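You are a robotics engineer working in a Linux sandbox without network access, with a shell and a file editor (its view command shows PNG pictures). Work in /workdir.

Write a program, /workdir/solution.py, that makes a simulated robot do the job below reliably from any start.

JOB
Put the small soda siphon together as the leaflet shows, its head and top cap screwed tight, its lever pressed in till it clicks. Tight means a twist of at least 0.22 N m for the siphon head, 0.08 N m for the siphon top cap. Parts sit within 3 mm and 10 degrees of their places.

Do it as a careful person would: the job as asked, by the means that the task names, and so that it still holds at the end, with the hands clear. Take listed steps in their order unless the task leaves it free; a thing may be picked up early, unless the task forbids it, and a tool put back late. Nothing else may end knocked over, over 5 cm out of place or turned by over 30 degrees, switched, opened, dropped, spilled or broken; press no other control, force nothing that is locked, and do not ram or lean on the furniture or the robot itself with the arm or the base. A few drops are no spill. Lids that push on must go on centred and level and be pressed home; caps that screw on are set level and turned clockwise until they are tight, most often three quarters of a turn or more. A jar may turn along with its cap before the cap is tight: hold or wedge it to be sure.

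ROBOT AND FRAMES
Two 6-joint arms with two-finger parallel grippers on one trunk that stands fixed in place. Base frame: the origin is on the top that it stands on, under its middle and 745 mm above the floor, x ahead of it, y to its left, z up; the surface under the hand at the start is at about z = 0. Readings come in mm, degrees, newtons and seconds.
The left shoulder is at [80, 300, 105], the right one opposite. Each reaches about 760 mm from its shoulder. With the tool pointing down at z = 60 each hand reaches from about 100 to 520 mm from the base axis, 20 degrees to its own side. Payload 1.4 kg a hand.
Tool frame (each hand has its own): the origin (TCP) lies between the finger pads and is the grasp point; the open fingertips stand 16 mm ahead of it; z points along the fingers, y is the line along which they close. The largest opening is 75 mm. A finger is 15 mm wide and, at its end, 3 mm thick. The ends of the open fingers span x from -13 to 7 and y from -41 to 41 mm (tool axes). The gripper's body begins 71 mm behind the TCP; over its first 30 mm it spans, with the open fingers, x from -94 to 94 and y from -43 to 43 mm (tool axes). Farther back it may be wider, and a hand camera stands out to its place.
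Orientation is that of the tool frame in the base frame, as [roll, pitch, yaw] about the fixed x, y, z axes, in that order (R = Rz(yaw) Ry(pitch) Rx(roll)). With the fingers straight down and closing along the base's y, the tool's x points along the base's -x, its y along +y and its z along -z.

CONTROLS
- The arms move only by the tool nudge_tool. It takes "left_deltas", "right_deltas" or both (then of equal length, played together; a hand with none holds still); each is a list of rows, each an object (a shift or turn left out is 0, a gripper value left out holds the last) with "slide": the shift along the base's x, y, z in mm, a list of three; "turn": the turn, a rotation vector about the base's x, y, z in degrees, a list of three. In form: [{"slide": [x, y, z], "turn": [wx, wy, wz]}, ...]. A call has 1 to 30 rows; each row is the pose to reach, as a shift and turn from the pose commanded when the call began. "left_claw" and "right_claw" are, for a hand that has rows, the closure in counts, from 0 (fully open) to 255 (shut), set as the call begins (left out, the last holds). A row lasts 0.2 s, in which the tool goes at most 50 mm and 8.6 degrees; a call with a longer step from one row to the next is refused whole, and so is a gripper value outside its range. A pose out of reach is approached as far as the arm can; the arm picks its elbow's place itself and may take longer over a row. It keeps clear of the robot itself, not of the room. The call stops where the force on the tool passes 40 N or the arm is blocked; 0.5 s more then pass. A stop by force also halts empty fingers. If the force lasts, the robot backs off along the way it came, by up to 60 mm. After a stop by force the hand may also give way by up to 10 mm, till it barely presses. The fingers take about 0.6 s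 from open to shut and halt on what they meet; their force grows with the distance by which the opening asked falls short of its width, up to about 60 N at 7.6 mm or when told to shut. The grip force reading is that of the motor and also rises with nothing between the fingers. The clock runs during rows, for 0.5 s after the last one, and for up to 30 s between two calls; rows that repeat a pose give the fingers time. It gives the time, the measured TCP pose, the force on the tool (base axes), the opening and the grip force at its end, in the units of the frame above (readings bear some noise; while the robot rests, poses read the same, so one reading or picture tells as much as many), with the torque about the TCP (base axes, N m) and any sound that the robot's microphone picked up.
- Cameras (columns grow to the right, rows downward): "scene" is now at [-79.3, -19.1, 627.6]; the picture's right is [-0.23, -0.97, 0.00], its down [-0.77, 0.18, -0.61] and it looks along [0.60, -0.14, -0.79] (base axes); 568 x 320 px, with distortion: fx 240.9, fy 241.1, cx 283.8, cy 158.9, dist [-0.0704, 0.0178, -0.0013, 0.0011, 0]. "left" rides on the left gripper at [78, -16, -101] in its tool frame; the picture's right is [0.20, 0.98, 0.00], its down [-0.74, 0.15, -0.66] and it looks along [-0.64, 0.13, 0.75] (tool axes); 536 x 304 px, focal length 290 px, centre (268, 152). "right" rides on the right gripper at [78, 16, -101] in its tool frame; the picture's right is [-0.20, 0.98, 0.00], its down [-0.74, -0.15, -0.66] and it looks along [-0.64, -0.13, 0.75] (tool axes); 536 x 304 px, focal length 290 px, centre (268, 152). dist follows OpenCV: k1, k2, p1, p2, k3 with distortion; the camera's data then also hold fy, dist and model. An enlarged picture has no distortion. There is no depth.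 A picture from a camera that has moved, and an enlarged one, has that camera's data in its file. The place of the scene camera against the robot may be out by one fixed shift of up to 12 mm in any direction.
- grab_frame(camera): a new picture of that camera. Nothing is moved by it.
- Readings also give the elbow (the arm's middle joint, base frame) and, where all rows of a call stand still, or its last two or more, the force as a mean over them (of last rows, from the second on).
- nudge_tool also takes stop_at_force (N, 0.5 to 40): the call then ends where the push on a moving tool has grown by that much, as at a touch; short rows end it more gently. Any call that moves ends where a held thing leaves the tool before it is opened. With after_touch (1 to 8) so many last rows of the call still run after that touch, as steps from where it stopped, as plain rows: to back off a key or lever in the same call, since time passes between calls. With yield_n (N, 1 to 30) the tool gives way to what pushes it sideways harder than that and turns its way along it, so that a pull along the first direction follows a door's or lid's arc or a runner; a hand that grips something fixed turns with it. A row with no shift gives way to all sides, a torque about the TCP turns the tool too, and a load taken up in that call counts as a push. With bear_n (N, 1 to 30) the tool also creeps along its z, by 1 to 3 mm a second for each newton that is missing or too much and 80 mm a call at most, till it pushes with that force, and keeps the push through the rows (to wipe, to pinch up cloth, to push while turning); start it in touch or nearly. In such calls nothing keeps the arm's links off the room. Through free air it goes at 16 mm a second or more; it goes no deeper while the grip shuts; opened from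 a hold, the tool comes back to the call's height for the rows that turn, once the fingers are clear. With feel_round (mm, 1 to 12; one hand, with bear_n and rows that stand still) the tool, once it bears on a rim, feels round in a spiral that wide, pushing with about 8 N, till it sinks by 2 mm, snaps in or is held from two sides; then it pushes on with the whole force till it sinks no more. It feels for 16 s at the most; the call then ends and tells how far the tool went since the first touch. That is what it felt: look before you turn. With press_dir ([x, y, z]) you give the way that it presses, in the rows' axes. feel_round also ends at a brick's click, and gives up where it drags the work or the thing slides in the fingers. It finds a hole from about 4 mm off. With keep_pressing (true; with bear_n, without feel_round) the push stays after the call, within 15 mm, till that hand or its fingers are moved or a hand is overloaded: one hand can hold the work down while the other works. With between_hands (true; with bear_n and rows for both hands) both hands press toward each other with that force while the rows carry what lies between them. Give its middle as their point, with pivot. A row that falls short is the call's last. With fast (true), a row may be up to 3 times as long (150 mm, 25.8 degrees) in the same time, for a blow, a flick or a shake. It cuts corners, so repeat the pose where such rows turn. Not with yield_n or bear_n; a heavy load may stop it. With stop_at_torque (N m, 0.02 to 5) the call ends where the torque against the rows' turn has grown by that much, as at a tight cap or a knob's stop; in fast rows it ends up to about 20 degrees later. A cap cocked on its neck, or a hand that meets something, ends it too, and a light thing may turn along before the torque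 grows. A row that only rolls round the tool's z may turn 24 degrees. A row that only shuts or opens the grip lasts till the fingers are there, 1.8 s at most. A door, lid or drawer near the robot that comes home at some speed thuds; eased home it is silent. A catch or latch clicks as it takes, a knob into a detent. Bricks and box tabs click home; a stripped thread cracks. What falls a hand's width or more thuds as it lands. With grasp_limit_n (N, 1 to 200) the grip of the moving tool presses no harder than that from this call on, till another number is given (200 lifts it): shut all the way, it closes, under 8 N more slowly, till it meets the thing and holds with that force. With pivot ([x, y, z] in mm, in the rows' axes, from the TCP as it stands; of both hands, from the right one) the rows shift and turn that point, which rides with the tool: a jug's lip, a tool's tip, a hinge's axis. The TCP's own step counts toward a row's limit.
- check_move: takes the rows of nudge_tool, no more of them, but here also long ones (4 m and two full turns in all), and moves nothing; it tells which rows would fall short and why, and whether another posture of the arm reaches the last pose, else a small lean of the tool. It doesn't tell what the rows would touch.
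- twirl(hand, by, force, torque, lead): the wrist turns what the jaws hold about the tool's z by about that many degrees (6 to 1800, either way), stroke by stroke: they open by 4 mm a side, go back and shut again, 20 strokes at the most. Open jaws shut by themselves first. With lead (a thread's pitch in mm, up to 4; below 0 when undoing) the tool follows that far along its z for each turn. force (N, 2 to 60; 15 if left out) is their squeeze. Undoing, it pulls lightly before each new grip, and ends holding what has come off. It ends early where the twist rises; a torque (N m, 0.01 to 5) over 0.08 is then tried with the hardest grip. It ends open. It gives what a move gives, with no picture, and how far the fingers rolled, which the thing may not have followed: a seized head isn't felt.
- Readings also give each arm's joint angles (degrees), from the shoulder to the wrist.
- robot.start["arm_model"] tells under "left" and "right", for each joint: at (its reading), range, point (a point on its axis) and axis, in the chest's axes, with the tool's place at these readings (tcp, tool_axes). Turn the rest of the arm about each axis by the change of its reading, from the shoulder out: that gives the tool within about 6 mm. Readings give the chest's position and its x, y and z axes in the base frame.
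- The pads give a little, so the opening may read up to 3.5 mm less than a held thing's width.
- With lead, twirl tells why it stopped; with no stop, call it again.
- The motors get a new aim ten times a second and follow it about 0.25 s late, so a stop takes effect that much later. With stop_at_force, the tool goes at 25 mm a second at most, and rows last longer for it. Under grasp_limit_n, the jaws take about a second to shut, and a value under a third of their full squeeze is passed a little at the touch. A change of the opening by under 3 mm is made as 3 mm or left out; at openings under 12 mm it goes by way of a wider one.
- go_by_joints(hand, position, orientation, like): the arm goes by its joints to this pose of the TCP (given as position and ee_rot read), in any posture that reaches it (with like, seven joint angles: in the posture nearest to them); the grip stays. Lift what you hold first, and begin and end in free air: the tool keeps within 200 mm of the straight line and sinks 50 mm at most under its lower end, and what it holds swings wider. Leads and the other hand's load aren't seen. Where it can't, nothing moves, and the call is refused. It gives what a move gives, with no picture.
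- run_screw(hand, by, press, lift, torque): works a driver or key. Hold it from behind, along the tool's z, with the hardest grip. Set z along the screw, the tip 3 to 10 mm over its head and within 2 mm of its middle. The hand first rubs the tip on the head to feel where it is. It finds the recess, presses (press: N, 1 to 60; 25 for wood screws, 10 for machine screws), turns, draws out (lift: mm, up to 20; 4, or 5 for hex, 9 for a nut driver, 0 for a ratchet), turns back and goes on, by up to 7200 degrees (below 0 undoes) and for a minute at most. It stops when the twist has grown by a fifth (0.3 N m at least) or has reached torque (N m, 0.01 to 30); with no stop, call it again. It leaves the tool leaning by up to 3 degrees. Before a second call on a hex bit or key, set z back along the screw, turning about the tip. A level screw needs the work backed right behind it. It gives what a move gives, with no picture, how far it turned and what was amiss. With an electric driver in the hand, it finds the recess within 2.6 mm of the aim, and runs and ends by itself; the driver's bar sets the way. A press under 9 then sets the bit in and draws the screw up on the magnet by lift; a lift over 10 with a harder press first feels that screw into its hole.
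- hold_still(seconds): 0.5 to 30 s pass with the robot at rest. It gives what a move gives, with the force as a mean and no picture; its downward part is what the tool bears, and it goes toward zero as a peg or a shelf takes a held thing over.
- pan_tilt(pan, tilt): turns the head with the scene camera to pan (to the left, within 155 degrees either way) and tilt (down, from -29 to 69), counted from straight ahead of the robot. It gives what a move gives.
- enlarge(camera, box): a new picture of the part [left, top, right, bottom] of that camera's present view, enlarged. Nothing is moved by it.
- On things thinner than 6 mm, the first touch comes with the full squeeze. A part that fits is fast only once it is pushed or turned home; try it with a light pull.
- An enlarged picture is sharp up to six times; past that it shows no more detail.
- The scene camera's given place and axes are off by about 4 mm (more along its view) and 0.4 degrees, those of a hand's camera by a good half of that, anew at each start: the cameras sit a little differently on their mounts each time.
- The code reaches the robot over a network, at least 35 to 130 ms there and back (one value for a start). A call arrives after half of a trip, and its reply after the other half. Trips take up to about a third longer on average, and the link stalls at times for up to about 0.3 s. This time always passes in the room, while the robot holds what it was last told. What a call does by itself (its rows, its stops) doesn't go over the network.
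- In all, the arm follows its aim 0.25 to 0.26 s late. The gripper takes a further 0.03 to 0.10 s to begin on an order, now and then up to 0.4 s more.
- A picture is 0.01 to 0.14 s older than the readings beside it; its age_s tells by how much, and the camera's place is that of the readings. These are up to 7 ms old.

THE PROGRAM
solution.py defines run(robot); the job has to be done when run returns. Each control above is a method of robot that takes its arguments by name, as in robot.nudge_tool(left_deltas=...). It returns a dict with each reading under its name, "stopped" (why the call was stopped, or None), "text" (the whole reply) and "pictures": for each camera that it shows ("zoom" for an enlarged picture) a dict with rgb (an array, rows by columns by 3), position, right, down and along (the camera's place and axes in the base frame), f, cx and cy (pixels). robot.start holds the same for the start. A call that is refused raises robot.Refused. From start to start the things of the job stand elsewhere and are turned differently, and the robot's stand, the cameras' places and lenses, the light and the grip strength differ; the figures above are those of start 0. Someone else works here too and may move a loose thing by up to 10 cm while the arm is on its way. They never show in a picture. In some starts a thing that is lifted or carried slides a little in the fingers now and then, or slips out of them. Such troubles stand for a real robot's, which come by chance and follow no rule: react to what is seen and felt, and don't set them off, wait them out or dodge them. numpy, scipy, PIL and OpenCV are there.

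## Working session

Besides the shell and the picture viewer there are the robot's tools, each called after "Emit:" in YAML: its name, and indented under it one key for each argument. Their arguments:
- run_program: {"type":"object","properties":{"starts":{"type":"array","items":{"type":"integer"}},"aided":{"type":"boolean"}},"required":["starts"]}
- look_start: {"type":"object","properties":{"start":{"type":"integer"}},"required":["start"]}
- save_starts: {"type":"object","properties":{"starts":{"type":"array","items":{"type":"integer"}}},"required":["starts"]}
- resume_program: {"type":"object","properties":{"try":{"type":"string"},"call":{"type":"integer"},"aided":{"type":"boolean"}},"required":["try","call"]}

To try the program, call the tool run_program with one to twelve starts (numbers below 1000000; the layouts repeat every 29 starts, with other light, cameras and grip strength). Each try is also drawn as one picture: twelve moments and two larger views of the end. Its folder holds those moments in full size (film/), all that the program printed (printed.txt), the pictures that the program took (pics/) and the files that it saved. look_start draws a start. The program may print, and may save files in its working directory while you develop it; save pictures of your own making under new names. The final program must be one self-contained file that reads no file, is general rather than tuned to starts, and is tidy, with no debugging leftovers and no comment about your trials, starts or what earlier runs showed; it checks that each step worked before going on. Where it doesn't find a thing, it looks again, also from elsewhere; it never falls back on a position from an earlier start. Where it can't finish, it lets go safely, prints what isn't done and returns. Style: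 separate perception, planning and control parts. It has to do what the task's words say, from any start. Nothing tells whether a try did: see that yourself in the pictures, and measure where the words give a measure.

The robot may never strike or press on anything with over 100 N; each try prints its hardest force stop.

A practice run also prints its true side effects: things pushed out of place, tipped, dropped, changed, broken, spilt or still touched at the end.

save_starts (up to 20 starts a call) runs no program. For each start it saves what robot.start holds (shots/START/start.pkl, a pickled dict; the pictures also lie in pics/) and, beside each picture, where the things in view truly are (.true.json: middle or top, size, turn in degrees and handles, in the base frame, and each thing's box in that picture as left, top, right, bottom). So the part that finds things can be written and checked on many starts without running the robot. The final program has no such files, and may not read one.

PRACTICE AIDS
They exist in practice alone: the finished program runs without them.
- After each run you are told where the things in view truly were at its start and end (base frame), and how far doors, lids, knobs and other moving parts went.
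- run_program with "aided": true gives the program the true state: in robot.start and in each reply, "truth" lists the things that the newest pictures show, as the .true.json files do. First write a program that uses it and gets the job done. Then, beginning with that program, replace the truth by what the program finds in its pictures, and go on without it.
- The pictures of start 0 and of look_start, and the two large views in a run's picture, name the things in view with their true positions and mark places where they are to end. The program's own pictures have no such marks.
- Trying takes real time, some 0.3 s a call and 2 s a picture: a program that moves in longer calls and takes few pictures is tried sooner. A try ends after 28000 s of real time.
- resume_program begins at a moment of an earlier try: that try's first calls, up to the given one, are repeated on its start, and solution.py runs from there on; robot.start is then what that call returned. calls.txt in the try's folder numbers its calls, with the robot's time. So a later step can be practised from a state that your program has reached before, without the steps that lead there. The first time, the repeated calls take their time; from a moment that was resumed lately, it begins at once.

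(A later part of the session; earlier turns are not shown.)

```bash
cd /workdir && cat src/h_plan.py
```

```text
# =====================================================================================
# Planning: grasps, postures and places
# =====================================================================================

TABLE = Planes([0, 0, 1, 0])
Option = collections.namedtuple('Option', 'merit hand plan')
Grasp = collections.namedtuple('Grasp', 'part tool lean dislike sequel', defaults=[None])


def best_first(options):
    return sorted(options, key=lambda option: -option.merit)


def grasp_pose(part, spin, lean):
    """The tool's pose in a part's frame."""
    rotation = hand_rotation(spin, lean)
    return pose(part.grip - rotation @ part.depth, rotation)


def fitting_grasps(thing):
    """Grasps by which a thing can be taken as it lies, and fitted. At a negative lean the hand's camera cannot watch that."""
    part, up = thing.part, thing.T[2, :3]
    if part.name == 'lever':
        spins = [(0, 0), (180, 0)]
    elif thing.standing:
        spins = [(spin - heading(thing.T[:3, 0]), 0) for spin in range(0, 360, 15)]
    else:
        spins = [(heading(up) + side + roll, abs(roll) / 3) for side in (0, 180) for roll in (0, 10, -10, 20, -20)]
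    if thing.standing:
        leans = [(lean, 1.5 * k) for k, lean in enumerate(part.leans)]
    else:
        leans = [(lean, abs(lean - 65) / 10) for lean in range(min(part.leans), 110, 8)]
    leans += [(-lean, dislike + (6 if part.name in ('bottle', 'tube') else 25)) for lean, dislike in leans]
    found = [Grasp(part, grasp_pose(part, spin, lean), lean, dislike + more) for spin, more in spins for lean, dislike in leans]
    return [grasp for grasp in found if up @ grasp.tool[:3, 2] < -0.2]


def shifting_grasps(thing):
    """Grasps, spare ones too, by which a thing can at least be moved."""
    inward = thing.T[:3, :3].T
    along = inward[0 if thing.name == 'lever' else 2]
    rolls = (0,) if thing.name == 'lever' or abs(along[2]) > 0.98 else (0, 10, -10, 20, -20)
    ways, found = [thing.part] + [way for way in SPARE_GRIPS if way.name == thing.name], []
    for way, yaw, roll in itertools.product(ways, range(0, 360, 15), rolls):
        turn = inward @ rot(along * roll) @ rot_z(heading(along) + yaw)
        for lean in range(-72, 73, 8) if np.all(np.abs(turn[:, 1]) <= np.add(way.slant, 1e-6)) else ():
            R = turn @ hand_rotation(0, lean)
            if angle_between(R[:, 2], -EZ) <= way.steepest:
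                found.append(Grasp(way, pose(way.grip - R @ way.depth, R), lean, abs(roll) / 3 + 2 * (way is not thing.part)))
    return found


def backed(T, distance):
    """A tool pose drawn back from what it grips, along its fingers and, near the table, a little upward."""
    return shifted(T, distance * unit((0.4 if T[2, 3] < 125 else 0.0) * EZ - T[:3, 2]))


def tipped(hand, rest, tilt):
    """A resting pose of a hand's load, tilted to make the fingers steeper, and just clear of the table; or None if it hangs high."""
    if not tilt:
        return rest
    thing = hand.load
    T = pose(rotation=rot(tilt * unit(cross((rest @ inv(thing.in_hand))[:3, 2], -EZ)))) @ rest
    load, tool = moved_balls(T, thing.body.balls), moved_balls(T @ inv(thing.in_hand), hand_balls(hand.side, thing.part.opening))
    low, lowest = np.min(load[:, 2] - load[:, 3]), np.min(tool[:, 2] - tool[:, 3])
    return shifted(T, EZ * (4 - min(low, lowest))) if low - lowest < 22 else None


def slot_heading(world):
    return heading(world.bottle.T[:3, 0]) + 180


def in_reach(space, choices, least=4.0):
    """Those of some (tag, poses) that the arm can reach, as (tag, first posture, joint margin, gap to each obstacle)."""
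    kept, margin = [], functools.partial(joint_margin, space.model.side)
    for tag, poses in choices:
        joints = list(itertools.takewhile(lambda q: margin(q) >= least, map(space.model.joints_for, poses)))
        if len(joints) == len(poses):
            kept.append((tag, joints))
    if not kept:
        return []
    gaps = np.split(space.gaps(np.vstack([joints for _, joints in kept])), np.cumsum([len(joints) for _, joints in kept]))
    return [(tag, joints[0], min(map(margin, joints)), each.min(0)) for (tag, joints), each in zip(kept, gaps)]


def longest_run(values, free):
    labels, count = ndimage.label(free)
    return values[labels == 1 + np.argmax(np.bincount(labels)[1:])] if count else values[:0]


class Planner:
    """Chooses postures that the arms can reach and that keep clear of everything known."""

    def __init__(self, world, hands):
        self.world, self.hands = world, hands

    @property
    def site(self):
        return self.world.bottle.T[:3, 3] * (1, 1, 0)

    def space(self, hand, opening=None, ignore=(), busy=None):
        """What a hand, as it is or empty at an opening, must keep clear of: first the table, last any busy balls."""
        world = self.world
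        obstacles = [(TABLE, 0), (world.ground, 8), (BASE_COLUMN[other(hand.side)], 5)]
        obstacles += [(BASE_BLOCK[hand.side], 5), (BASE_BLOCK[other(hand.side)], 18)]
        obstacles += [(solid, 10) for solid in TRUNK] + [(Planes(wall), 12) for wall in world.ground.walls]
        obstacles += [(Balls(balls), margin) for balls, margin in world.obstacles(ignore)]
        if busy is not None:
            obstacles.append((Balls(busy), 8))
        return Space(hand.model, hand.balls() if opening is None else hand_balls(hand.side, opening), obstacles)

    def at_siphon(self, hand, part, opening):
        """The space of a hand that works on top of the siphon."""
        space = self.space(hand, opening, ('bottle', part.name))
        space.obstacles.append((Column(self.site, 35, 135), 0))
        return space

    def matings(self, hand, part, in_hand, spins=None):
        """Ways to bring a held part down on the siphon. The plan is the heading of the part's x and the tool's pose."""
        tools = [(spin, pose(self.site + part.release * EZ, rot_z(spin)) @ inv(in_hand))
                 for spin in (np.arange(0, 360, 10) + heading(in_hand[2, :3]) if spins is None else spins)]
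        choices = [((spin, tool), [tool, shifted(tool, EZ * (part.gates[0] - part.release + 14)), backed(tool, 35)]) for spin, tool in tools]
        found = []
        for (spin, tool), _, margin, gaps in in_reach(self.at_siphon(hand, part, part.opening), choices):
            aside = abs(wrap(heading(tool[:3, 2] - tool[:3, 0]) - heading(tool[:3, 3] - ARM_BASE[hand.side])))
            if gaps.min() > 4:
                found.append(Option(min(margin, 15) + min(gaps.min(), 20) / 2 - aside / 30, hand, (spin, tool)))
        return list(itertools.dropwhile(lambda option: not self.posts(hand, part, option.plan[1]), best_first(found)))

    def posts(self, hand, part, tool, blind=None):
        """Lookouts from which the other hand can watch a hand bring a part down till its tool is at a pose."""
        joints = np.array([hand.model.joints_for(shifted(tool, EZ * z)) for z in np.linspace(0, part.gates[0] - part.release + 14, 4)])
        centres, radii = arm_balls(hand.model, joints, hand_balls(hand.side, part.width))
        busy = np.c_[centres.reshape(-1, 3), np.tile(radii, len(centres))]
        watcher, point = self.hands[other(hand.side)], self.site + EZ * (part.gates[0] + 3)
        return (self.lookouts(watcher, point, (30, 45, 60), (185, 215), 10, busy, blind)
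                or self.lookouts(watcher, point, (30, 45, 60), (260,), 10, busy, blind))

    def grips(self, thing, fitting=True):
        """Ways to pick a thing up from where it lies. The plan is a grasp."""
        found, candidates = [], (fitting_grasps if fitting else shifting_grasps)(thing)
        for hand, part in itertools.product(self.hands.values(), {grasp.part: None for grasp in candidates}):
            tools = [(grasp, thing.T @ grasp.tool) for grasp in candidates if grasp.part is part]
            choices = [(grasp, [T, backed(T, 25), backed(T, part.standoff), shifted(T, EZ * part.lift)]) for grasp, T in tools]
            for grasp, joints, margin, gaps in in_reach(self.space(hand, part.opening, (thing.name,)), choices):
                room = gaps[1:].min()
                if gaps[0] > -2.5 and room > -6:
                    merit = min(margin, 15) + np.interp(room, (-6, 1, 12, 30), (-25, 1, 14.4, 18)) + np.interp(gaps[0], (-2.5, -1, 1), (-12, -1, 1))
                    strain = abs(joints[5]) / 40 + max(0.0, outreach(hand.side, joints) - 560) / 15
                    found.append(Option(merit - grasp.dislike - strain, hand, grasp))
        return best_first(found)

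    def picks(self, thing, spins=None):
        """The grips with which a thing can also be fitted, at any of some headings."""
        found, onward = [], {}
        for merit, hand, grasp in self.grips(thing):
            key = hand.side, grasp.lean, spins and round(grasp.tool[0, 2], 2)
            if key not in onward:
                onward[key] = self.matings(hand, thing.part, inv(grasp.tool), spins)
            if onward[key]:
                found.append(Option(merit + onward[key][0].merit / 2, hand, grasp))
        return best_first(found)

    def room_at(self, thing, points):
        """The distance from some points to the table's edge or to anything but one thing."""
        others = Balls(np.vstack([ROBOT_BALLS] + [self.world.balls_of(one) for one in self.world.loose() if one is not thing]))
        return np.minimum(others.distance(points), self.world.ground.lookup(self.world.ground.inset, points) - 10)

    def free_places(self, thing):
        """Points of the table between the arms, each with the room that a thing has there."""
        points = np.array([(x, y, 0) for x in range(200, 461, 20) for y in range(-200, 201, 20)], float)
        return points, self.room_at(thing, points + 15 * EZ)

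    def put_downs(self, hand, grasp, poses):
        """Those of some poses on the table at which a hand can let go of what it has grasped."""
        part = grasp.part
        choices = [(T, [T @ grasp.tool, backed(T @ grasp.tool, part.standoff), shifted(T @ grasp.tool, EZ * part.lift)]) for T in poses]
        return best_first(Option(min(margin, 15) + min(gaps[1:].min(), 20) / 2, hand, T) for T, _, margin, gaps
                          in in_reach(self.space(hand, part.opening, (part.name,)), choices) if gaps[0] > -1.5 and gaps[1:].min() > 5)

    def riddances(self, hand):
        """Poses at which a hand can let go of its load: handy ones on the table, or else ones from which it topples into these."""
        thing = hand.load
        body, grasp = thing.body, Grasp(thing.part, inv(thing.in_hand), 0, 0)
        points, room = self.free_places(thing)
        order = np.argsort(np.linalg.norm(points - (290, 0, 0), axis=1) / 5 - np.minimum(room, 130))
        for tilt, rest in itertools.product(range(0, 100, 10), body.handy):
            rolls = range(0, 360, 30) if body.round and abs(rest[2, 2]) < 0.99 else (0,)
            poses = [tipped(hand, rest @ pose(rotation=rot_z(roll)), tilt) for roll in rolls]
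            poses = [pose(rotation=rot_z(yaw)) @ T for T in poses if T is not None for yaw in range(0, 360, 20)]
            for place in points[order[:60:6]]:
                placed = [shifted(T, (place - apply(T, body.centre)) * (1, 1, 0)) for T in poses]
                placed = [T for T in placed if self.room_at(thing, apply(T, body.balls[:, :3])).min() > 25]
                found = self.put_downs(hand, grasp, placed)
                if found:
                    return found
        return []

    def turnovers(self, thing):
        """Grips with which a thing can be turned over, the farther the better."""
        return best_first(option._replace(merit=option.merit - angle_between(option.plan.tool[:3, 2], -EZ) / 2 - (option.plan.lean < 0) * 3)
                          for option in self.grips(thing, fitting=False))

    def resettings(self, thing):
        """Grips with which a thing can be set down elsewhere, to be picked better. The grasp's sequel is its new pose."""
        points, room = self.free_places(thing)
        order = np.argsort(np.linalg.norm(points - (300, 0, 0), axis=1) / 5 - np.minimum(room, 130))
        places = [points[order[0]]] + [points[k] for k in order[:100] if norm(points[k] - points[order[0]]) > 120][:1]
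        grips = self.grips(thing, fitting=False)
        grips = [grip for hand in self.hands.values() for grip in [one for one in grips if one.hand is hand][:4]]
        found = []
        for place, turn in itertools.product(places, range(0, 360, 30)):
            T = shifted(turned(thing.T, rot_z(turn), thing.centre), (place - thing.centre) * (1, 1, 0))
            ways = [(grip, way) for grip in grips for way in self.put_downs(grip.hand, grip.plan, [T])]
            world = self.world.supposing(thing.name, T)
            for after in Planner(world, self.hands).picks(world.things[thing.name])[:1] if ways else []:
                found += [Option(grip.merit + way.merit / 2 + after.merit, grip.hand, grip.plan._replace(sequel=T)) for grip, way in ways]
        return best_first(found)

    def carries(self, site):
        """Grips with which the bottle can be carried low to a site. The grasp's sequel is the list of its poses on the way."""
        bottle, found = self.world.bottle, []
        beside, length = unit(cross(EZ, site - self.site)), norm(site - self.site)
        for merit, hand, grasp in self.grips(bottle)[:24]:
            space = self.space(hand, 66, ('bottle',))
            space.hand = np.vstack([space.hand, moved_balls(inv(grasp.tool), self.world.own_balls(bottle))])
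            needed = np.minimum(space.gaps(hand.model.joints_for(bottle.T @ grasp.tool))[0] - 2, 8)
            ends = self.put_downs(hand, grasp, [pose(site, rot_z(turn) @ bottle.T[:3, :3]) for turn in sorted(range(-90, 91, 15), key=abs)])
            for height, bow, end in itertools.product((bottle.part.lift, 65), (0, 50, -50, 100, -100), ends[:3]):
                route = [shifted(blend(bottle.T, end.plan, t), 4 * t * (1 - t) * bow * beside + height * EZ)
                         for t in np.linspace(0, 1, 3 + int((length + abs(bow)) / 25))]
                if any(np.all(gaps > needed) for *_, gaps in in_reach(space, [(None, [T @ grasp.tool for T in route])])):
                    found.append(Option(merit + end.merit / 2 - height / 8 - abs(bow) / 50, hand, grasp._replace(sequel=route)))
                    break
            if len(found) >= 6:
                break
        return best_first(found)

    def prospects(self, site):
        """How well the rest of the job would go with the bottle at a site."""
        world = self.world.supposing('bottle', pose(site, self.world.bottle.T[:3, :3]))
        planner, merits = Planner(world, self.hands), []
        for name in ORDER:
            thing = world.things[name]
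            if name not in world.fitted and thing.T is not None:
                options = planner.picks(thing)
                merit = options[0].merit if options else -20
                if merit < 18:
                    merit = max([merit] + [min(18, option.merit) for option in planner.grips(thing, fitting=False)[:1]])
                merits.append(merit)
                thing.T = None
            if name == 'head':
                merits += [option.merit for option in planner.screwings(thing.part)[:1]] or [-40]
        return float(np.minimum(merits, 30).sum() - 30 * len(merits) - max(0.0, norm(site - (310, 0, 0)) - 100) / 8)

    def best_site(self):
        """The place for the bottle at which the job should go best. It may be the present one."""
        best = self.prospects(self.site) + 4, self.site
        for site in self.sites()[:10]:
            if best[0] > -3:
                break
            merit = self.prospects(site)
            if merit > best[0] and self.carries(site):
                best = merit, site
        return best[1]

    def sites(self):
        """Places for the bottle between the two arms, the likeliest first."""
        points, room = self.free_places(self.world.bottle)
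        merits = np.minimum(room, 120) - np.hypot(points[:, 0] - 310, 1.3 * points[:, 1]) / 2 - np.linalg.norm(points - self.site, axis=1) / 20
        found = []
        for k in np.argsort(-merits):
            if room[k] > 50 and all(norm(points[k] - site) > 35 for site in found):
                found.append(points[k])
        return found

    def turning_pose(self, part, height, yaw):
        return pose(self.site + height * EZ) @ grasp_pose(part, yaw, 45)

    def sweeps(self, hand, part):
        """The headings, in clockwise order, at which a hand can grip a part on the siphon to turn it, and its postures there."""
        yaws = heading(self.site - ARM_BASE[hand.side]) + np.arange(110, -111, -5)
        choices = [(k, [self.turning_pose(part, part.seat, yaw), backed(self.turning_pose(part, part.release, yaw), 35)]) for k, yaw in enumerate(yaws)]
        free, postures = np.zeros(len(yaws), bool), np.zeros((len(yaws), 6))
        for k, joints, _, gaps in in_reach(self.at_siphon(hand, part, part.opening), choices, 6.0):
            free[k], postures[k] = gaps.min() > 8, joints
        run = longest_run(np.arange(len(yaws)), free)
        return yaws[run], postures[run]

    def screwings(self, part):
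        """Ways for one hand to turn a part while the other holds the bottle. The plan is the holder's pose and the headings."""
        found = []
        for hand in self.hands.values():
            holder = self.hands[other(hand.side)]
            yaws, postures = self.sweeps(hand, part)
            if len(yaws) < 8:
                continue
            centres, radii = arm_balls(hand.model, postures, hand_balls(hand.side, part.opening))
            holds = [pose(self.site + 114 * EZ - R @ (0, 0, 9), R) for R in (hand_rotation(yaw, 85) for yaw in range(-180, 180, 10))]
            for hold, joints, margin, gaps in in_reach(self.space(holder, 75, ('bottle', part.name)), [(T, [T, backed(T, 28), backed(T, 60)]) for T in holds]):
                if gaps[0] > 0 and gaps[1:].min() > 3:
                    arm = arm_balls(holder.model, joints, hand_balls(holder.side, 75))
                    run = longest_run(yaws, (Balls(np.c_[arm[0][0], arm[1]]).distance(centres) - radii).min(1) > 10)
                    if len(run) >= 8:
                        spare = max(0, len(run) - 23) // 2
                        merit = min(len(run), 25) * 0.6 + min(margin, 15) * 0.6 + min(gaps[1:].min(), 16) / 2
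                        found.append(Option(merit, hand, (hold, run[spare], run[-1 - spare])))
        return best_first(found)

    def rests(self, hand, shun=None):
        """A posture out of the way, also of some balls to be shunned."""
        outward = 1 if hand.side == 'left' else -1
        postures = np.array([(outward * swing, *rest) for swing in (0, 25, 50, 80, -20) for rest in TUCKED[:3]], float)
        clearance = self.space(hand, busy=shun).gaps(postures)[:, :-1].min(1)
        return postures[np.argmax(np.minimum(clearance, 45) - 0.7 * np.arange(len(postures)))]

    def lookouts(self, hand, point, leans, distances, least, busy=None, blind=None):
        """Postures from which a hand's camera sees a point past a busy arm and, if one is given, across a blind direction."""
        choices = []
        for yaw, lean, distance in itertools.product(range(-180, 180, 15), leans, distances):
            rotation, sight = hand_rotation(yaw, lean), hand_rotation(yaw, lean + 24)[:, 2]
            choices.append(((yaw, lean, distance, sight), [pose(point - distance * sight - rotation @ (78, 0, -101), rotation)]))
        screens = [self.world.balls_of(thing) for thing in self.world.loose() if norm((thing.centre - point)[:2]) > 30]
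        screen = Balls(np.vstack([ROBOT_BALLS] + screens + ([] if busy is None else [busy])))
        found = []
        for (yaw, lean, distance, sight), joints, margin, gaps in in_reach(self.space(hand, 75, busy=busy), choices):
            if gaps[:-1].min() > least and gaps[-1] > 5:
                clear = screen.distance(point - np.linspace(25, distance, 14)[:, None] * sight).min()
                across = 0 if blind is None else 30 * abs(math.sin(math.radians(yaw - blind)))
                merit = across + min(gaps[:-1].min() - least, 20) / 3 + min(margin, 10) / 2 + min(clear, 12)
                found.append(Option(merit - distance / 15 - abs(lean - np.mean(leans)) / 10 - abs(joints[5]) / 40, hand, joints))
        return best_first(found)
```

```bash
cd /workdir && cat src/g_collide.py; cat g8.py; cat g3.py
```

```text
# =====================================================================================
# Planning: the arms as balls, the things round them as distance functions
# =====================================================================================

LINK_BALLS = [
    [(0, 0, 60, 40), (0, 0, 110, 34), (0, 0, 160, 34), (0, 0, 210, 42), (0, 0, 264, 50)],
    [(-55, 0, 10, 48), (-60, 0, 60, 40), (-60, 0, 110, 32), (-60, 0, 155, 30), (-60, 0, 200, 32), (-60, 0, 245, 42)],
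    [(-10, 0, 35, 30), (-55, 0, 40, 28), (-62, 0, 74, 40)],
    [(0, 0, 0, 33), (0, 0, 35, 31), (0, 0, 60, 30)],
]
FIRST_WRIST_BALL = len(LINK_BALLS[0]) + len(LINK_BALLS[1])
FIRST_HAND_BALL = sum(len(b) for b in LINK_BALLS)


def hand_balls(side, opening):
    """The gripper with its camera, in the tool's frame."""
    balls = [(x, y, -82, 20) for x in (-76, -44, -12) for y in (-26, 0, 26)]
    beside = -1 if side == 'left' else 1
    balls += [(x, beside * (x + 44) / 7.5, -112, r) for x, r in ((5, 14), (30, 13), (55, 13), (84, 20))]
    for s in (-1, 1):
        finger = [(x, 15, -55, 14) for x in (-79, -55, -30, -6)]
        finger += [(-47, 9, -38, 10), (-26, 9, -36, 11), (-3, 9, -36, 10), (-30, 5, -21, 7), (-15, 5, -20, 7), (0, 5, -20, 7)]
        finger += [(-17, 3, -6, 5), (-7, 3, -6, 5), (2, 3, -6, 5), (-10, 2, 4, 4), (3, 2, 4, 4), (-4, 1.5, 13, 2.5), (4.5, 1.5, 13, 2.5)]
        balls += [(x, s * (opening / 2 + y), z, r) for x, y, z, r in finger]
    return np.array(balls, float)


def moved_balls(T, balls):
    return np.c_[apply(T, balls[:, :3]), balls[:, 3]]


def _turns(angles, axis):
    c, s = np.cos(np.radians(angles)), np.sin(np.radians(angles))
    i, j = (axis + 1) % 3, (axis + 2) % 3
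    R = np.zeros((len(angles), 3, 3))
    R[:, axis, axis], R[:, i, i], R[:, j, j], R[:, i, j], R[:, j, i] = 1, c, c, -s, s
    return R


def arm_balls(model, joints, hand):
    """Centres (postures x balls x 3) and radii of an arm's balls, with those of its hand and load."""
    side, q = model.side, np.atleast_2d(joints) + model.offsets
    swing = _turns(q[:, 0], 2)
    R = [swing @ _turns(q[:, 1:k].sum(1), 1) for k in (2, 3, 4)]
    R.append(R[2] @ _turns(q[:, 4], 0) @ _turns(q[:, 5], 2))
    p = [ARM_BASE[side] + SHOULDER_OUT * swing[:, :, 0]]
    for turn, step in zip(R, ((0, 0, UPPER_ARM), (-60, 0, 245), (0, 0, WRIST_LINK), WRIST_TO_TCP)):
        p.append(p[-1] + turn @ np.array(step, float))
    groups = [np.array(b, float) for b in LINK_BALLS] + [moved_balls(model.tool, hand)]
    centres = [at[:, None] + b[:, :3] @ turn.transpose(0, 2, 1) for at, turn, b in zip(p, R + R[-1:], groups)]
    return apply(model.base, np.concatenate(centres, 1)), np.concatenate([b[:, 3] for b in groups])


class Column:
    """An upright cylinder."""

    def __init__(self, at, radius, top, foot=-50.0):
        self.at, self.radius, self.top, self.foot = np.array(at[:2], float), radius, top, foot

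    def distance(self, p):
        out = np.hypot(p[..., 0] - self.at[0], p[..., 1] - self.at[1]) - self.radius
        up = np.maximum(p[..., 2] - self.top, self.foot - p[..., 2])
        return np.where((out > 0) & (up > 0), np.hypot(out, up), np.maximum(out, up))


class Planes:
    """A convex solid, given by its faces' outward normals and offsets."""

    def __init__(self, planes, T=None):
        self.planes = np.array(planes, float).reshape(-1, 4) @ (np.eye(4) if T is None else inv(T))

    def distance(self, p):
        return (p @ self.planes[:, :3].T + self.planes[:, 3]).max(-1)


class Slab:
    def __init__(self, middle, halves):
        self.middle, self.halves = np.array(middle, float), np.array(halves, float)

    def distance(self, p):
        beyond = np.abs(p - self.middle) - self.halves
        return np.linalg.norm(np.maximum(beyond, 0), axis=-1) + np.minimum(beyond.max(-1), 0)


class Balls:
    def __init__(self, balls):
        balls = np.array(balls, float)
        self.centres, self.radii = balls[:, :3], balls[:, 3]

    def distance(self, p):
        flat = p.reshape(-1, 3)
        square = (flat * flat).sum(1)[:, None] - 2 * flat @ self.centres.T + (self.centres ** 2).sum(1)
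        return (np.sqrt(np.maximum(square, 0)) - self.radii).min(1).reshape(p.shape[:-1])

    def hides(self, points, eye):
        lengths = np.linalg.norm(points - eye, axis=1)[:, None]
        along = (points - eye) / lengths @ (self.centres - eye).T
        beside = ((self.centres - eye) ** 2).sum(1) - along ** 2
        return np.any((beside < self.radii ** 2) & (along > self.radii) & (along < lengths - self.radii), 1)


TRUNK = [Column((0, 0), 48, 60), Balls([(-z / 8, 0, z, 32) for z in range(60, 660, 30)])]
BASE_COLUMN = {side: Column(ARM_BASE[side], 50, 140, 50) for side in SIDES}
BASE_BLOCK = {side: Slab(ARM_BASE[side] * (1, 1, 0), (36, 102, 55)) for side in SIDES}


def self_clearance(side, centres, radii):
    """How far an arm's wrist and hand stay from its own base and upper arm."""
    ends, sizes = centres[:, FIRST_WRIST_BALL + 1:], radii[FIRST_WRIST_BALL + 1:]
    upper = len(LINK_BALLS[0])
    between = np.linalg.norm(ends[:, :, None] - centres[:, None, :upper], axis=3) - radii[:upper]
    return (np.minimum(between.min(2), BASE_COLUMN[side].distance(ends)) - sizes).min(1)


def swing_radius(joints):
    """How far the wrist is in front of the axis about which the arm swings. Near that axis the arm cannot be steered."""
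    upper, fore, link = np.radians(np.cumsum(np.atleast_2d(joints)[:, 1:4], 1)).T
    return SHOULDER_OUT + UPPER_ARM * np.sin(upper) + FOREARM * np.sin(fore - math.radians(FOREARM_BEND)) + WRIST_LINK * np.sin(link)


class Space:
    """What one arm, with the balls of its hand and load, has to keep clear of. Obstacles come as (obstacle, margin)."""

    def __init__(self, model, hand, obstacles):
        self.model, self.hand, self.obstacles = model, hand, obstacles

    def gaps(self, joints):
        """For each posture and obstacle: the free distance beyond the margin. The arm itself is the last obstacle."""
        centres, radii = arm_balls(self.model, joints, self.hand)
        found = [(obstacle.distance(centres) - radii).min(1) - margin for obstacle, margin in self.obstacles]
        own = np.minimum(self_clearance(self.model.side, centres, radii) - 11, swing_radius(joints) - 35)
        return np.stack(found + [own], 1)

    def clearance(self, joints):
        return self.gaps(joints).min(1)


JOINT_SWEEP = np.array([8.0, 8.0, 7.0, 4.5, 3.5, 2.5])
FOLDED = np.array([0, -14, 40, 80, 0, 0], float)
TUCKED = np.array([FOLDED[1:], (-25, 90, 55, 0, 0), (-30, 75, 50, 0, 0), (-30, 110, 84, 0, 0), (-10, 50, -10, 0, 0)], float)


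def between_joints(a, b, step=14.0):
    n = max(1, math.ceil(norm((b - a) * JOINT_SWEEP) / step))
    return a + (b - a) * np.linspace(0, 1, n + 1)[:, None]


def plan_path(space, start, goal, margin, effort=1200):
    """Corners of a path in the joints that keeps the margin, or near its ends as much as these do; None if there is none."""
    ends = np.array([start, goal])
    slack = np.minimum(space.gaps(ends), margin) - 2.0

    def free(a, b):
        q = between_joints(a, b)
        away = np.linalg.norm((q[:, None] - ends) * JOINT_SWEEP, axis=2)
        needed = np.minimum((slack + 0.08 * np.maximum(away - 20, 0)[:, :, None]).min(1), margin)
        return bool(np.all(space.gaps(q) >= needed))

    if free(start, goal):
        return [start, goal]
    rng = np.random.default_rng(int(abs(start.sum() * 100)))
    low, high = JOINT_LOW[space.model.side] + 4, JOINT_HIGH[space.model.side] - 4
    low[2] = 30.0
    trees = [([start], [-1]), ([goal], [-1])]

    def grow(tree, target, stride):
        nodes, parents = tree
        i = int(np.argmin(np.linalg.norm((np.array(nodes) - target) * JOINT_SWEEP, axis=1)))
        length = norm((target - nodes[i]) * JOINT_SWEEP)
        new = target if length <= stride else nodes[i] + (target - nodes[i]) * stride / length
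        if not free(nodes[i], new):
            return None
        nodes.append(new)
        parents.append(i)
        return new

    def branch(tree):
        nodes, parents = tree
        chain = [len(nodes) - 1]
        while parents[chain[-1]] >= 0:
            chain.append(parents[chain[-1]])
        return [nodes[i] for i in chain]

    for turn in range(effort):
        centre = start + (goal - start) * rng.random() + (0, -15, -10, 0, 0, 0)
        if turn > 40 and rng.random() < 0.5:
            sample = np.clip(np.r_[centre[0], TUCKED[rng.integers(len(TUCKED))]] + rng.normal(size=6) * (20, 8, 8, 12, 12, 12), low, high)
        else:
            sample = np.clip(centre + rng.normal(size=6) * min(75, 15 + 0.12 * turn), low, high)
        new = grow(trees[turn % 2], sample, 260.0)
        if new is not None and grow(trees[1 - turn % 2], new, 1e9) is not None:
            path = branch(trees[0])[::-1] + branch(trees[1])[1:]
            for _ in range(25):
                dense = np.vstack([between_joints(a, b, 60.0)[:-1] for a, b in zip(path, path[1:])] + [goal])
                owner = np.concatenate([np.full(len(between_joints(a, b, 60.0)) - 1, k) for k, (a, b) in enumerate(zip(path, path[1:]))])
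                i, j = np.sort(rng.integers(0, len(owner), 2))
                if owner[i] < owner[j] and free(dense[i], dense[j]):
                    path = path[:owner[i] + 1] + [dense[i], dense[j]] + path[owner[j] + 1:]
            return path
    return None
from lib import *
import json
from PIL import Image
m=ck('060_start23',1); w=m.world; w.ground=g=Ground(); P=m.planner
for f in sorted(glob.glob(rundir('060_start27')+'/pics/*_scene.png'))[:2]:
    d=json.load(open(f[:-3]+'json')); d['rgb']=np.array(Image.open(f).convert('RGB')); g.learn(View(d))
for n,k in dict(bottle=3,stand=4,tube=5,head=6,cap=7,lever=8,plunger=9,spring=10).items(): w.things[n].place(settled(BODIES[n],tview('060_start27',k)[1]['poses'][0]),18)
w.things['seal'].T=None
print(g.walls)
for th in w.loose():
    if th.standing: print(th.name,[[len(P.lookouts(h,apply(th.T,th.shape.middle),(10,25,40),(270,330),l)) for l in (45,35,25)] for h in m.hands.values()])
print(P.space(m.hands['left'],75).gaps(FOLDED).round())
mp=np.dstack([g.bare*120+g.top*60,(g.room>0)*120,(g.room<=0)*150]).astype(np.uint8)[::-1,::-1]
mp=cv2.resize(mp,None,fx=2,fy=2,interpolation=cv2.INTER_NEAREST)
def px(p): return (int((370-1-(p[1]+900)/5)*2),int((290-1-(p[0]+300)/5)*2))
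for t in m.world.loose(): cv2.circle(mp,px(t.centre),5,(255,255,255),-1); cv2.putText(mp,t.name,px(t.centre),0,0.4,(255,255,255))
for b in ARM_BASE.values(): cv2.circle(mp,px(b),20,(0,0,0),2)
cv2.imwrite('tmp/a.png',mp)
from lib import *
import time
m=ck('060_start23',6); P=m.planner; w=m.world; th=w.things['plunger']
for at in [(-14,274),(-12,292),(-8,287),(-5,300)]:
  th.place(pose((*at,0)),1)
  print(at,'picks',[(round(o.merit),o.plan.lean) for o in P.picks(th)[:4]],'grips',len(P.grips(th,False)))
  r=P.resettings(th)
  if not r: continue
  o=r[0]; h=o.hand; print('  ',round(o.merit),o.plan.lean,o.plan.part.width,h.joints_for(th.T@o.plan.tool).round())
  goal=h.joints_for(backed(th.T@o.plan.tool,50)); sp=P.space(h,o.plan.part.opening,busy=m.partner(h).arm_balls())
  for mg in (22,9):
    t=time.time(); p=plan_path(sp,h.joints,goal,mg); print('  ',mg,None if p is None else len(p),round(time.time()-t,1))
print(np.round(p))
```

```bash
cd /workdir && cat src/m_moves.py
```

```text
# =====================================================================================
# Control: moving through the room, picking up and putting down
# =====================================================================================

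class Mover:
    """The two arms at work among the things. Each of its moves leaves the hands in free air, also where it fails."""

    def __init__(self, robot):
        self.link = Link(robot)
        self.world = World()
        self.calibration = Calibration()
        self.hands = {side: Hand(self.link, self.calibration.models[side]) for side in SIDES}
        self.eyes = Eyes(self.link, self.hands, self.calibration, self.world)
        self.planner = Planner(self.world, self.hands)
        self.tried, self.held_at = [], None

    def partner(self, hand):
        return self.hands[other(hand.side)]

    @staticmethod
    def rise(hand, height=285.0):
        """Straight up from whatever is between the fingers, leaning no more than the wrist needs."""
        start, lean, poses = hand.pose, 0.0, []
        axis = direction(heading(start[:3, 3] - ARM_BASE[hand.side]) - 90)
        for z in np.arange(start[2, 3] + 5, height, 5.0):
            while True:
                T = pose((*start[:2, 3], z), rot(axis * lean) @ start[:3, :3])
                if joint_margin(hand.side, hand.model.joints_for(T)) > 3 or lean > 60:
                    break
                lean += 0.5
            poses.append(T)
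        if poses:
            hand.require(hand.sweep(poses, speed=25.0))

    def drive(self, hand, goal):
        """Take an arm to a posture on a free path, if there is one. Tells whether there was."""
        space = self.planner.space(hand, busy=self.partner(hand).arm_balls())
        gaps = space.gaps(goal)[0]
        for margin in (22.0, 9.0) if gaps[-2] > -3 and gaps.min() > -9 else ():
            path = plan_path(space, hand.joints, goal, margin)
            if path is not None:
                hand.travel(path)
                return True
        return False

    def go(self, hand, goal):
        """Take an arm to a posture. An idle partner makes way."""
        partner, there = self.partner(hand), hand.arm_balls(goal)
        crowded = (Balls(partner.arm_balls()).distance(there[:, :3]) - there[:, 3]).min() < 55
        if crowded and partner.idle or not self.drive(hand, goal):
            if partner.idle:
                self.rest(partner, there)
            if not self.drive(hand, goal):
                raise Trouble(f'there is no free path for the {hand.side} arm')

    def rest(self, hand, shun=None):
        goal = self.planner.rests(hand, shun)
        if np.abs(goal - hand.joints).max() > 4 and not self.drive(hand, goal):
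            raise Trouble(f'the {hand.side} arm cannot get out of the way')

    def confirm(self, hand, thing, reach=None):
        if not self.eyes.sight(hand, thing, reach):
            thing.suspect = True
            raise Trouble(f'the {thing.name} is not where it was')

    def round_siphon(self, height):
        """The cameras that may show the siphon at a height: first all as they stand, then each hand's from lookouts."""
        yield SIDES + ('scene',)
        point, blind = self.planner.site + EZ * height, None
        for hand in list(self.hands.values()) * 2:
            busy = self.partner(hand).arm_balls()
            for lookout in self.planner.lookouts(hand, point, (25, 35, 45), (190, 220), 12, busy, blind)[:1] if hand.idle else ():
                hand.open()
                self.go(hand, lookout.plan)
                blind = heading(point - self.eyes.camera(hand.side).eye)
                yield (hand.side,)

    def find_seated(self, thing, guess):
        """The pose of a part that should sit on the siphon, seen from as many lookouts as it takes; or None."""
        poses = (self.eyes.seated(thing, cameras[:2], guess) for cameras in self.round_siphon(max(guess[2, 3], 170) - 5))
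        return next((T for T in poses if T is not None), None)

    def find_slot(self):
        """The heading of the slot for the lever. If that is in doubt, it is seen from as many lookouts as it takes."""
        if not self.world.bottle.oriented:
            for hand in self.hands.values():
                if hand.load is not None:
                    self.rest(hand)
            if not any(map(self.eyes.find_spout, self.round_siphon(205))):
                self.world.bottle.suspect = True
                raise Trouble('the spout cannot be seen')
        return slot_heading(self.world)

    def look_down_on(self, thing, hands):
        """Bring the camera of a free hand over a thing, where its known height tells how far away it is. Gives the hand, or None."""
        point = apply(thing.T, thing.shape.middle)
        lookouts = [option for hand in hands if hand.load is None for option in self.planner.lookouts(hand, point, (0, 12, 24, 33), (210, 260), 25)]
        for _, hand, joints in best_first(lookouts)[:1]:
            hand.open()
            self.go(hand, joints)
            if thing.name == 'tube' and self.world.things['stand'].T is not None:
                self.eyes.glance(hand, self.world.things['stand'])
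            return hand
        return None

    def wariness(self, hand, T):
        """How much less a tool pose is worth because the hand has been near it before in this step of the job."""
        return 7 * sum(hand is earlier and np.all(np.less(gap(T, there), (40, 25))) for earlier, there in self.tried)

    def approach(self, thing, choose, visits):
        """Bring a hand before the best of some grasps, and choose anew by what it sees from there. Gives the hand and the grasp."""
        def standoff(option):
            return backed(thing.T @ option.plan.tool, option.plan.part.standoff)

        hand = self.look_down_on(thing, [option.hand for option in choose()[:1]])
        if hand is not None:
            self.confirm(hand, thing)
        for _ in range(4):
            options = best_first(option._replace(merit=option.merit - self.wariness(option.hand, standoff(option))) for option in choose())
            if not options:
                break
            for option in options if visits else ():
                if option.hand is hand and option.merit > options[0].merit - 6 and np.all(np.less(gap(hand.pose, standoff(option)), (28, 20))):
                    return hand, option.plan
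            merit, hand, grasp = options[0]
            print('approach', thing.name, hand.side, len(options), f'merit {merit:.0f} lean {grasp.lean}', hand.model.joints_for(thing.T @ grasp.tool))
            visits.append((hand, standoff(options[0])))
            hand.open(grasp.part.opening)
            self.go(hand, hand.joints_for(standoff(options[0])))
            self.confirm(hand, thing)
            reach = Balls(moved_balls(thing.T @ grasp.tool, hand.balls()))
            for neighbour in self.world.loose():
                balls = self.world.balls_of(neighbour)
                if 2 < neighbour.doubt and (reach.distance(balls[:, :3]) - balls[:, 3]).min() < neighbour.doubt + 2:
                    self.eyes.glance(hand, neighbour)
        thing.suspect = thing.dim
        raise Trouble(f'there is no way to grip the {thing.name}')

    def pick(self, thing, choose):
        """Pick a thing up from the table by one of the grasps that choose offers. Gives the hand and the grasp."""
        visits = []
        try:
            hand, grasp = self.approach(thing, choose, visits)
        finally:
            self.tried += visits
        part = grasp.part
        hand.open(part.opening)
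        try:
            hand.line(backed(thing.T @ grasp.tool, part.standoff - 26))
            self.confirm(hand, thing, 5)
            hand.reach(thing.T @ grasp.tool, part.depth, across=0.7, rise=0.7, speed=8)
            state(hand, 'at grasp')
            self.grip(hand, thing, part)
        except Trouble:
            thing.suspect, thing.landmark = True, None
            hand.open(part.opening)
            hand.line(backed(hand.pose, part.standoff))
            raise
        hand.line(shifted(hand.pose, EZ * part.lift), speed=8)
        state(hand, 'lifted')
        self.check_load(hand)
        return hand, grasp

    @staticmethod
    def grip(hand, thing, part):
        in_hand = inv(hand.pose) @ thing.T
        if part.name == 'seal':
            hand.pinch(part.width - 3.5)
            in_hand = in_hand @ pose(rotation=rot_z(heading(in_hand[1, :3]) - 90))
            thing.shape = Squashed(thing.body.shape, (hand.opening + 1.8) / part.width)
        elif not part.width - 5 < hand.close(part.squeeze) < part.width + 3:
            state(hand, 'bad grip')
            raise Trouble(f'the grip on the {thing.name} failed')
        thing.in_hand = shifted(in_hand, -EY * apply(in_hand, part.grip)[1])
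        thing.T = thing.landmark = thing.scene_ray = None
        hand.load, hand.width = thing, hand.opening
        hand.exert(part.weight, apply(thing.in_hand, thing.body.centre))

    def check_load(self, hand):
        """See how a hand holds its load now. If that is gone, the hand opens."""
        thing = hand.load
        held = hand.opening > hand.width - min(4.0, hand.width / 2)
        seen = held and (self.eyes.inspect(hand) or self.eyes.inspect(hand, 14.0))
        if not held or not seen and thing.name == 'seal':
            hand.open(thing.part.opening)
            thing.lose()
            raise Trouble(f'the {thing.name} has left the hand')
        return seen

    def put_down(self, hand, part, T):
        """Set the load down at a pose on the table, from a little above it. If that is no resting pose, it has to be found anew."""
        thing = hand.load
        self.check_load(hand)
        hand.reach(shifted(T, 5 * EZ) @ inv(thing.in_hand), across=2.0, speed=8)
        hand.line(shifted(T, -2.5 * EZ) @ inv(thing.in_hand), speed=5, keep_lag=True)
        state(hand, 'put down')
        hand.relax()
        thing.place(settled(thing.body, hand.pose @ thing.in_hand), 4.0)
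        thing.shape = thing.body.shape
        hand.open(part.opening)
        hand.line(backed(hand.pose, part.standoff))
        if gap(T, settled(thing.body, T))[1] > 5:
            thing.lose()
        else:
            self.confirm(hand, thing)

    def carry_bottle(self, site):
        hand, grasp = self.pick(self.world.bottle, lambda: self.planner.carries(site))
        if self.partner(hand).idle:
            self.rest(self.partner(hand), hand.arm_balls(np.array([hand.joints_for(T @ grasp.tool) for T in grasp.sequel])))
        route = [T @ inv(hand.load.in_hand) for T in grasp.sequel]
        hand.line(route[0])
        hand.require(hand.sweep([blend(a, b, t) for a, b in zip(route, route[1:]) for t in (0.25, 0.5, 0.75, 1)], speed=20, turn=5))
        self.put_down(hand, grasp.part, pose(site, rot_z(heading(grasp.sequel[-1][:3, 0]))))

    def reset(self, thing):
        """Lay a thing down elsewhere, turned so that it can be picked for fitting."""
        hand, grasp = self.pick(thing, lambda: self.planner.resettings(thing))
        self.go(hand, hand.joints_for(shifted(grasp.sequel @ grasp.tool, EZ * grasp.part.lift)))
        self.put_down(hand, grasp.part, grasp.sequel)

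    def turn_over(self, thing):
        hand, grasp = self.pick(thing, lambda: self.planner.turnovers(thing))
        self.lay_down(hand, grasp.part)

    def lay_down(self, hand, part=None):
        """Get rid of a hand's load, gently."""
        part = part or hand.load.part
        for _, _, T in self.planner.riddances(hand)[:3]:
            if self.drive(hand, hand.joints_for(shifted(T, EZ * part.lift) @ inv(hand.load.in_hand))):
                return self.put_down(hand, part, T)
        raise Trouble(f'there is no place to lay the {part.name} down')

    @contextlib.contextmanager
    def holding(self, hand, hold):
        """Hold the bottle by its body meanwhile."""
        bottle, hold = self.world.bottle, shifted(hold, -self.planner.site)
        hand.open()
        self.go(hand, hand.joints_for(backed(shifted(hold, self.planner.site), 60)))
        self.confirm(hand, bottle)
        try:
            hand.line(backed(shifted(hold, self.planner.site), 45))
            hand.reach(shifted(hold, self.planner.site), speed=8)
            if abs(hand.close(40) - bottle.part.width + 1) > 5:
                raise Trouble('the grip on the bottle failed')
            hand.relax()
            state(hand, 'holding')
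            bottle.landmark = None
            self.take_hold(hand)
            try:
                yield
            finally:
                hand.relax()
                self.follow_hold(hand)
        finally:
            bottle.landmark, bottle.doubt = None, 4.0
            hand.open()
            hand.line(backed(hand.pose, 60))

    def take_hold(self, hand):
        """Take down which point of a hand that holds the bottle is on the bottle's axis."""
        self.held_at = apply(inv(hand.pose), self.planner.site + EZ * hand.pose[2, 3])

    def follow_hold(self, hand):
        """A holding arm gives way. Take down where it has the bottle now."""
        self.world.bottle.T = pose(apply(hand.pose, self.held_at) * (1, 1, 0), self.world.bottle.T[:3, :3])
```

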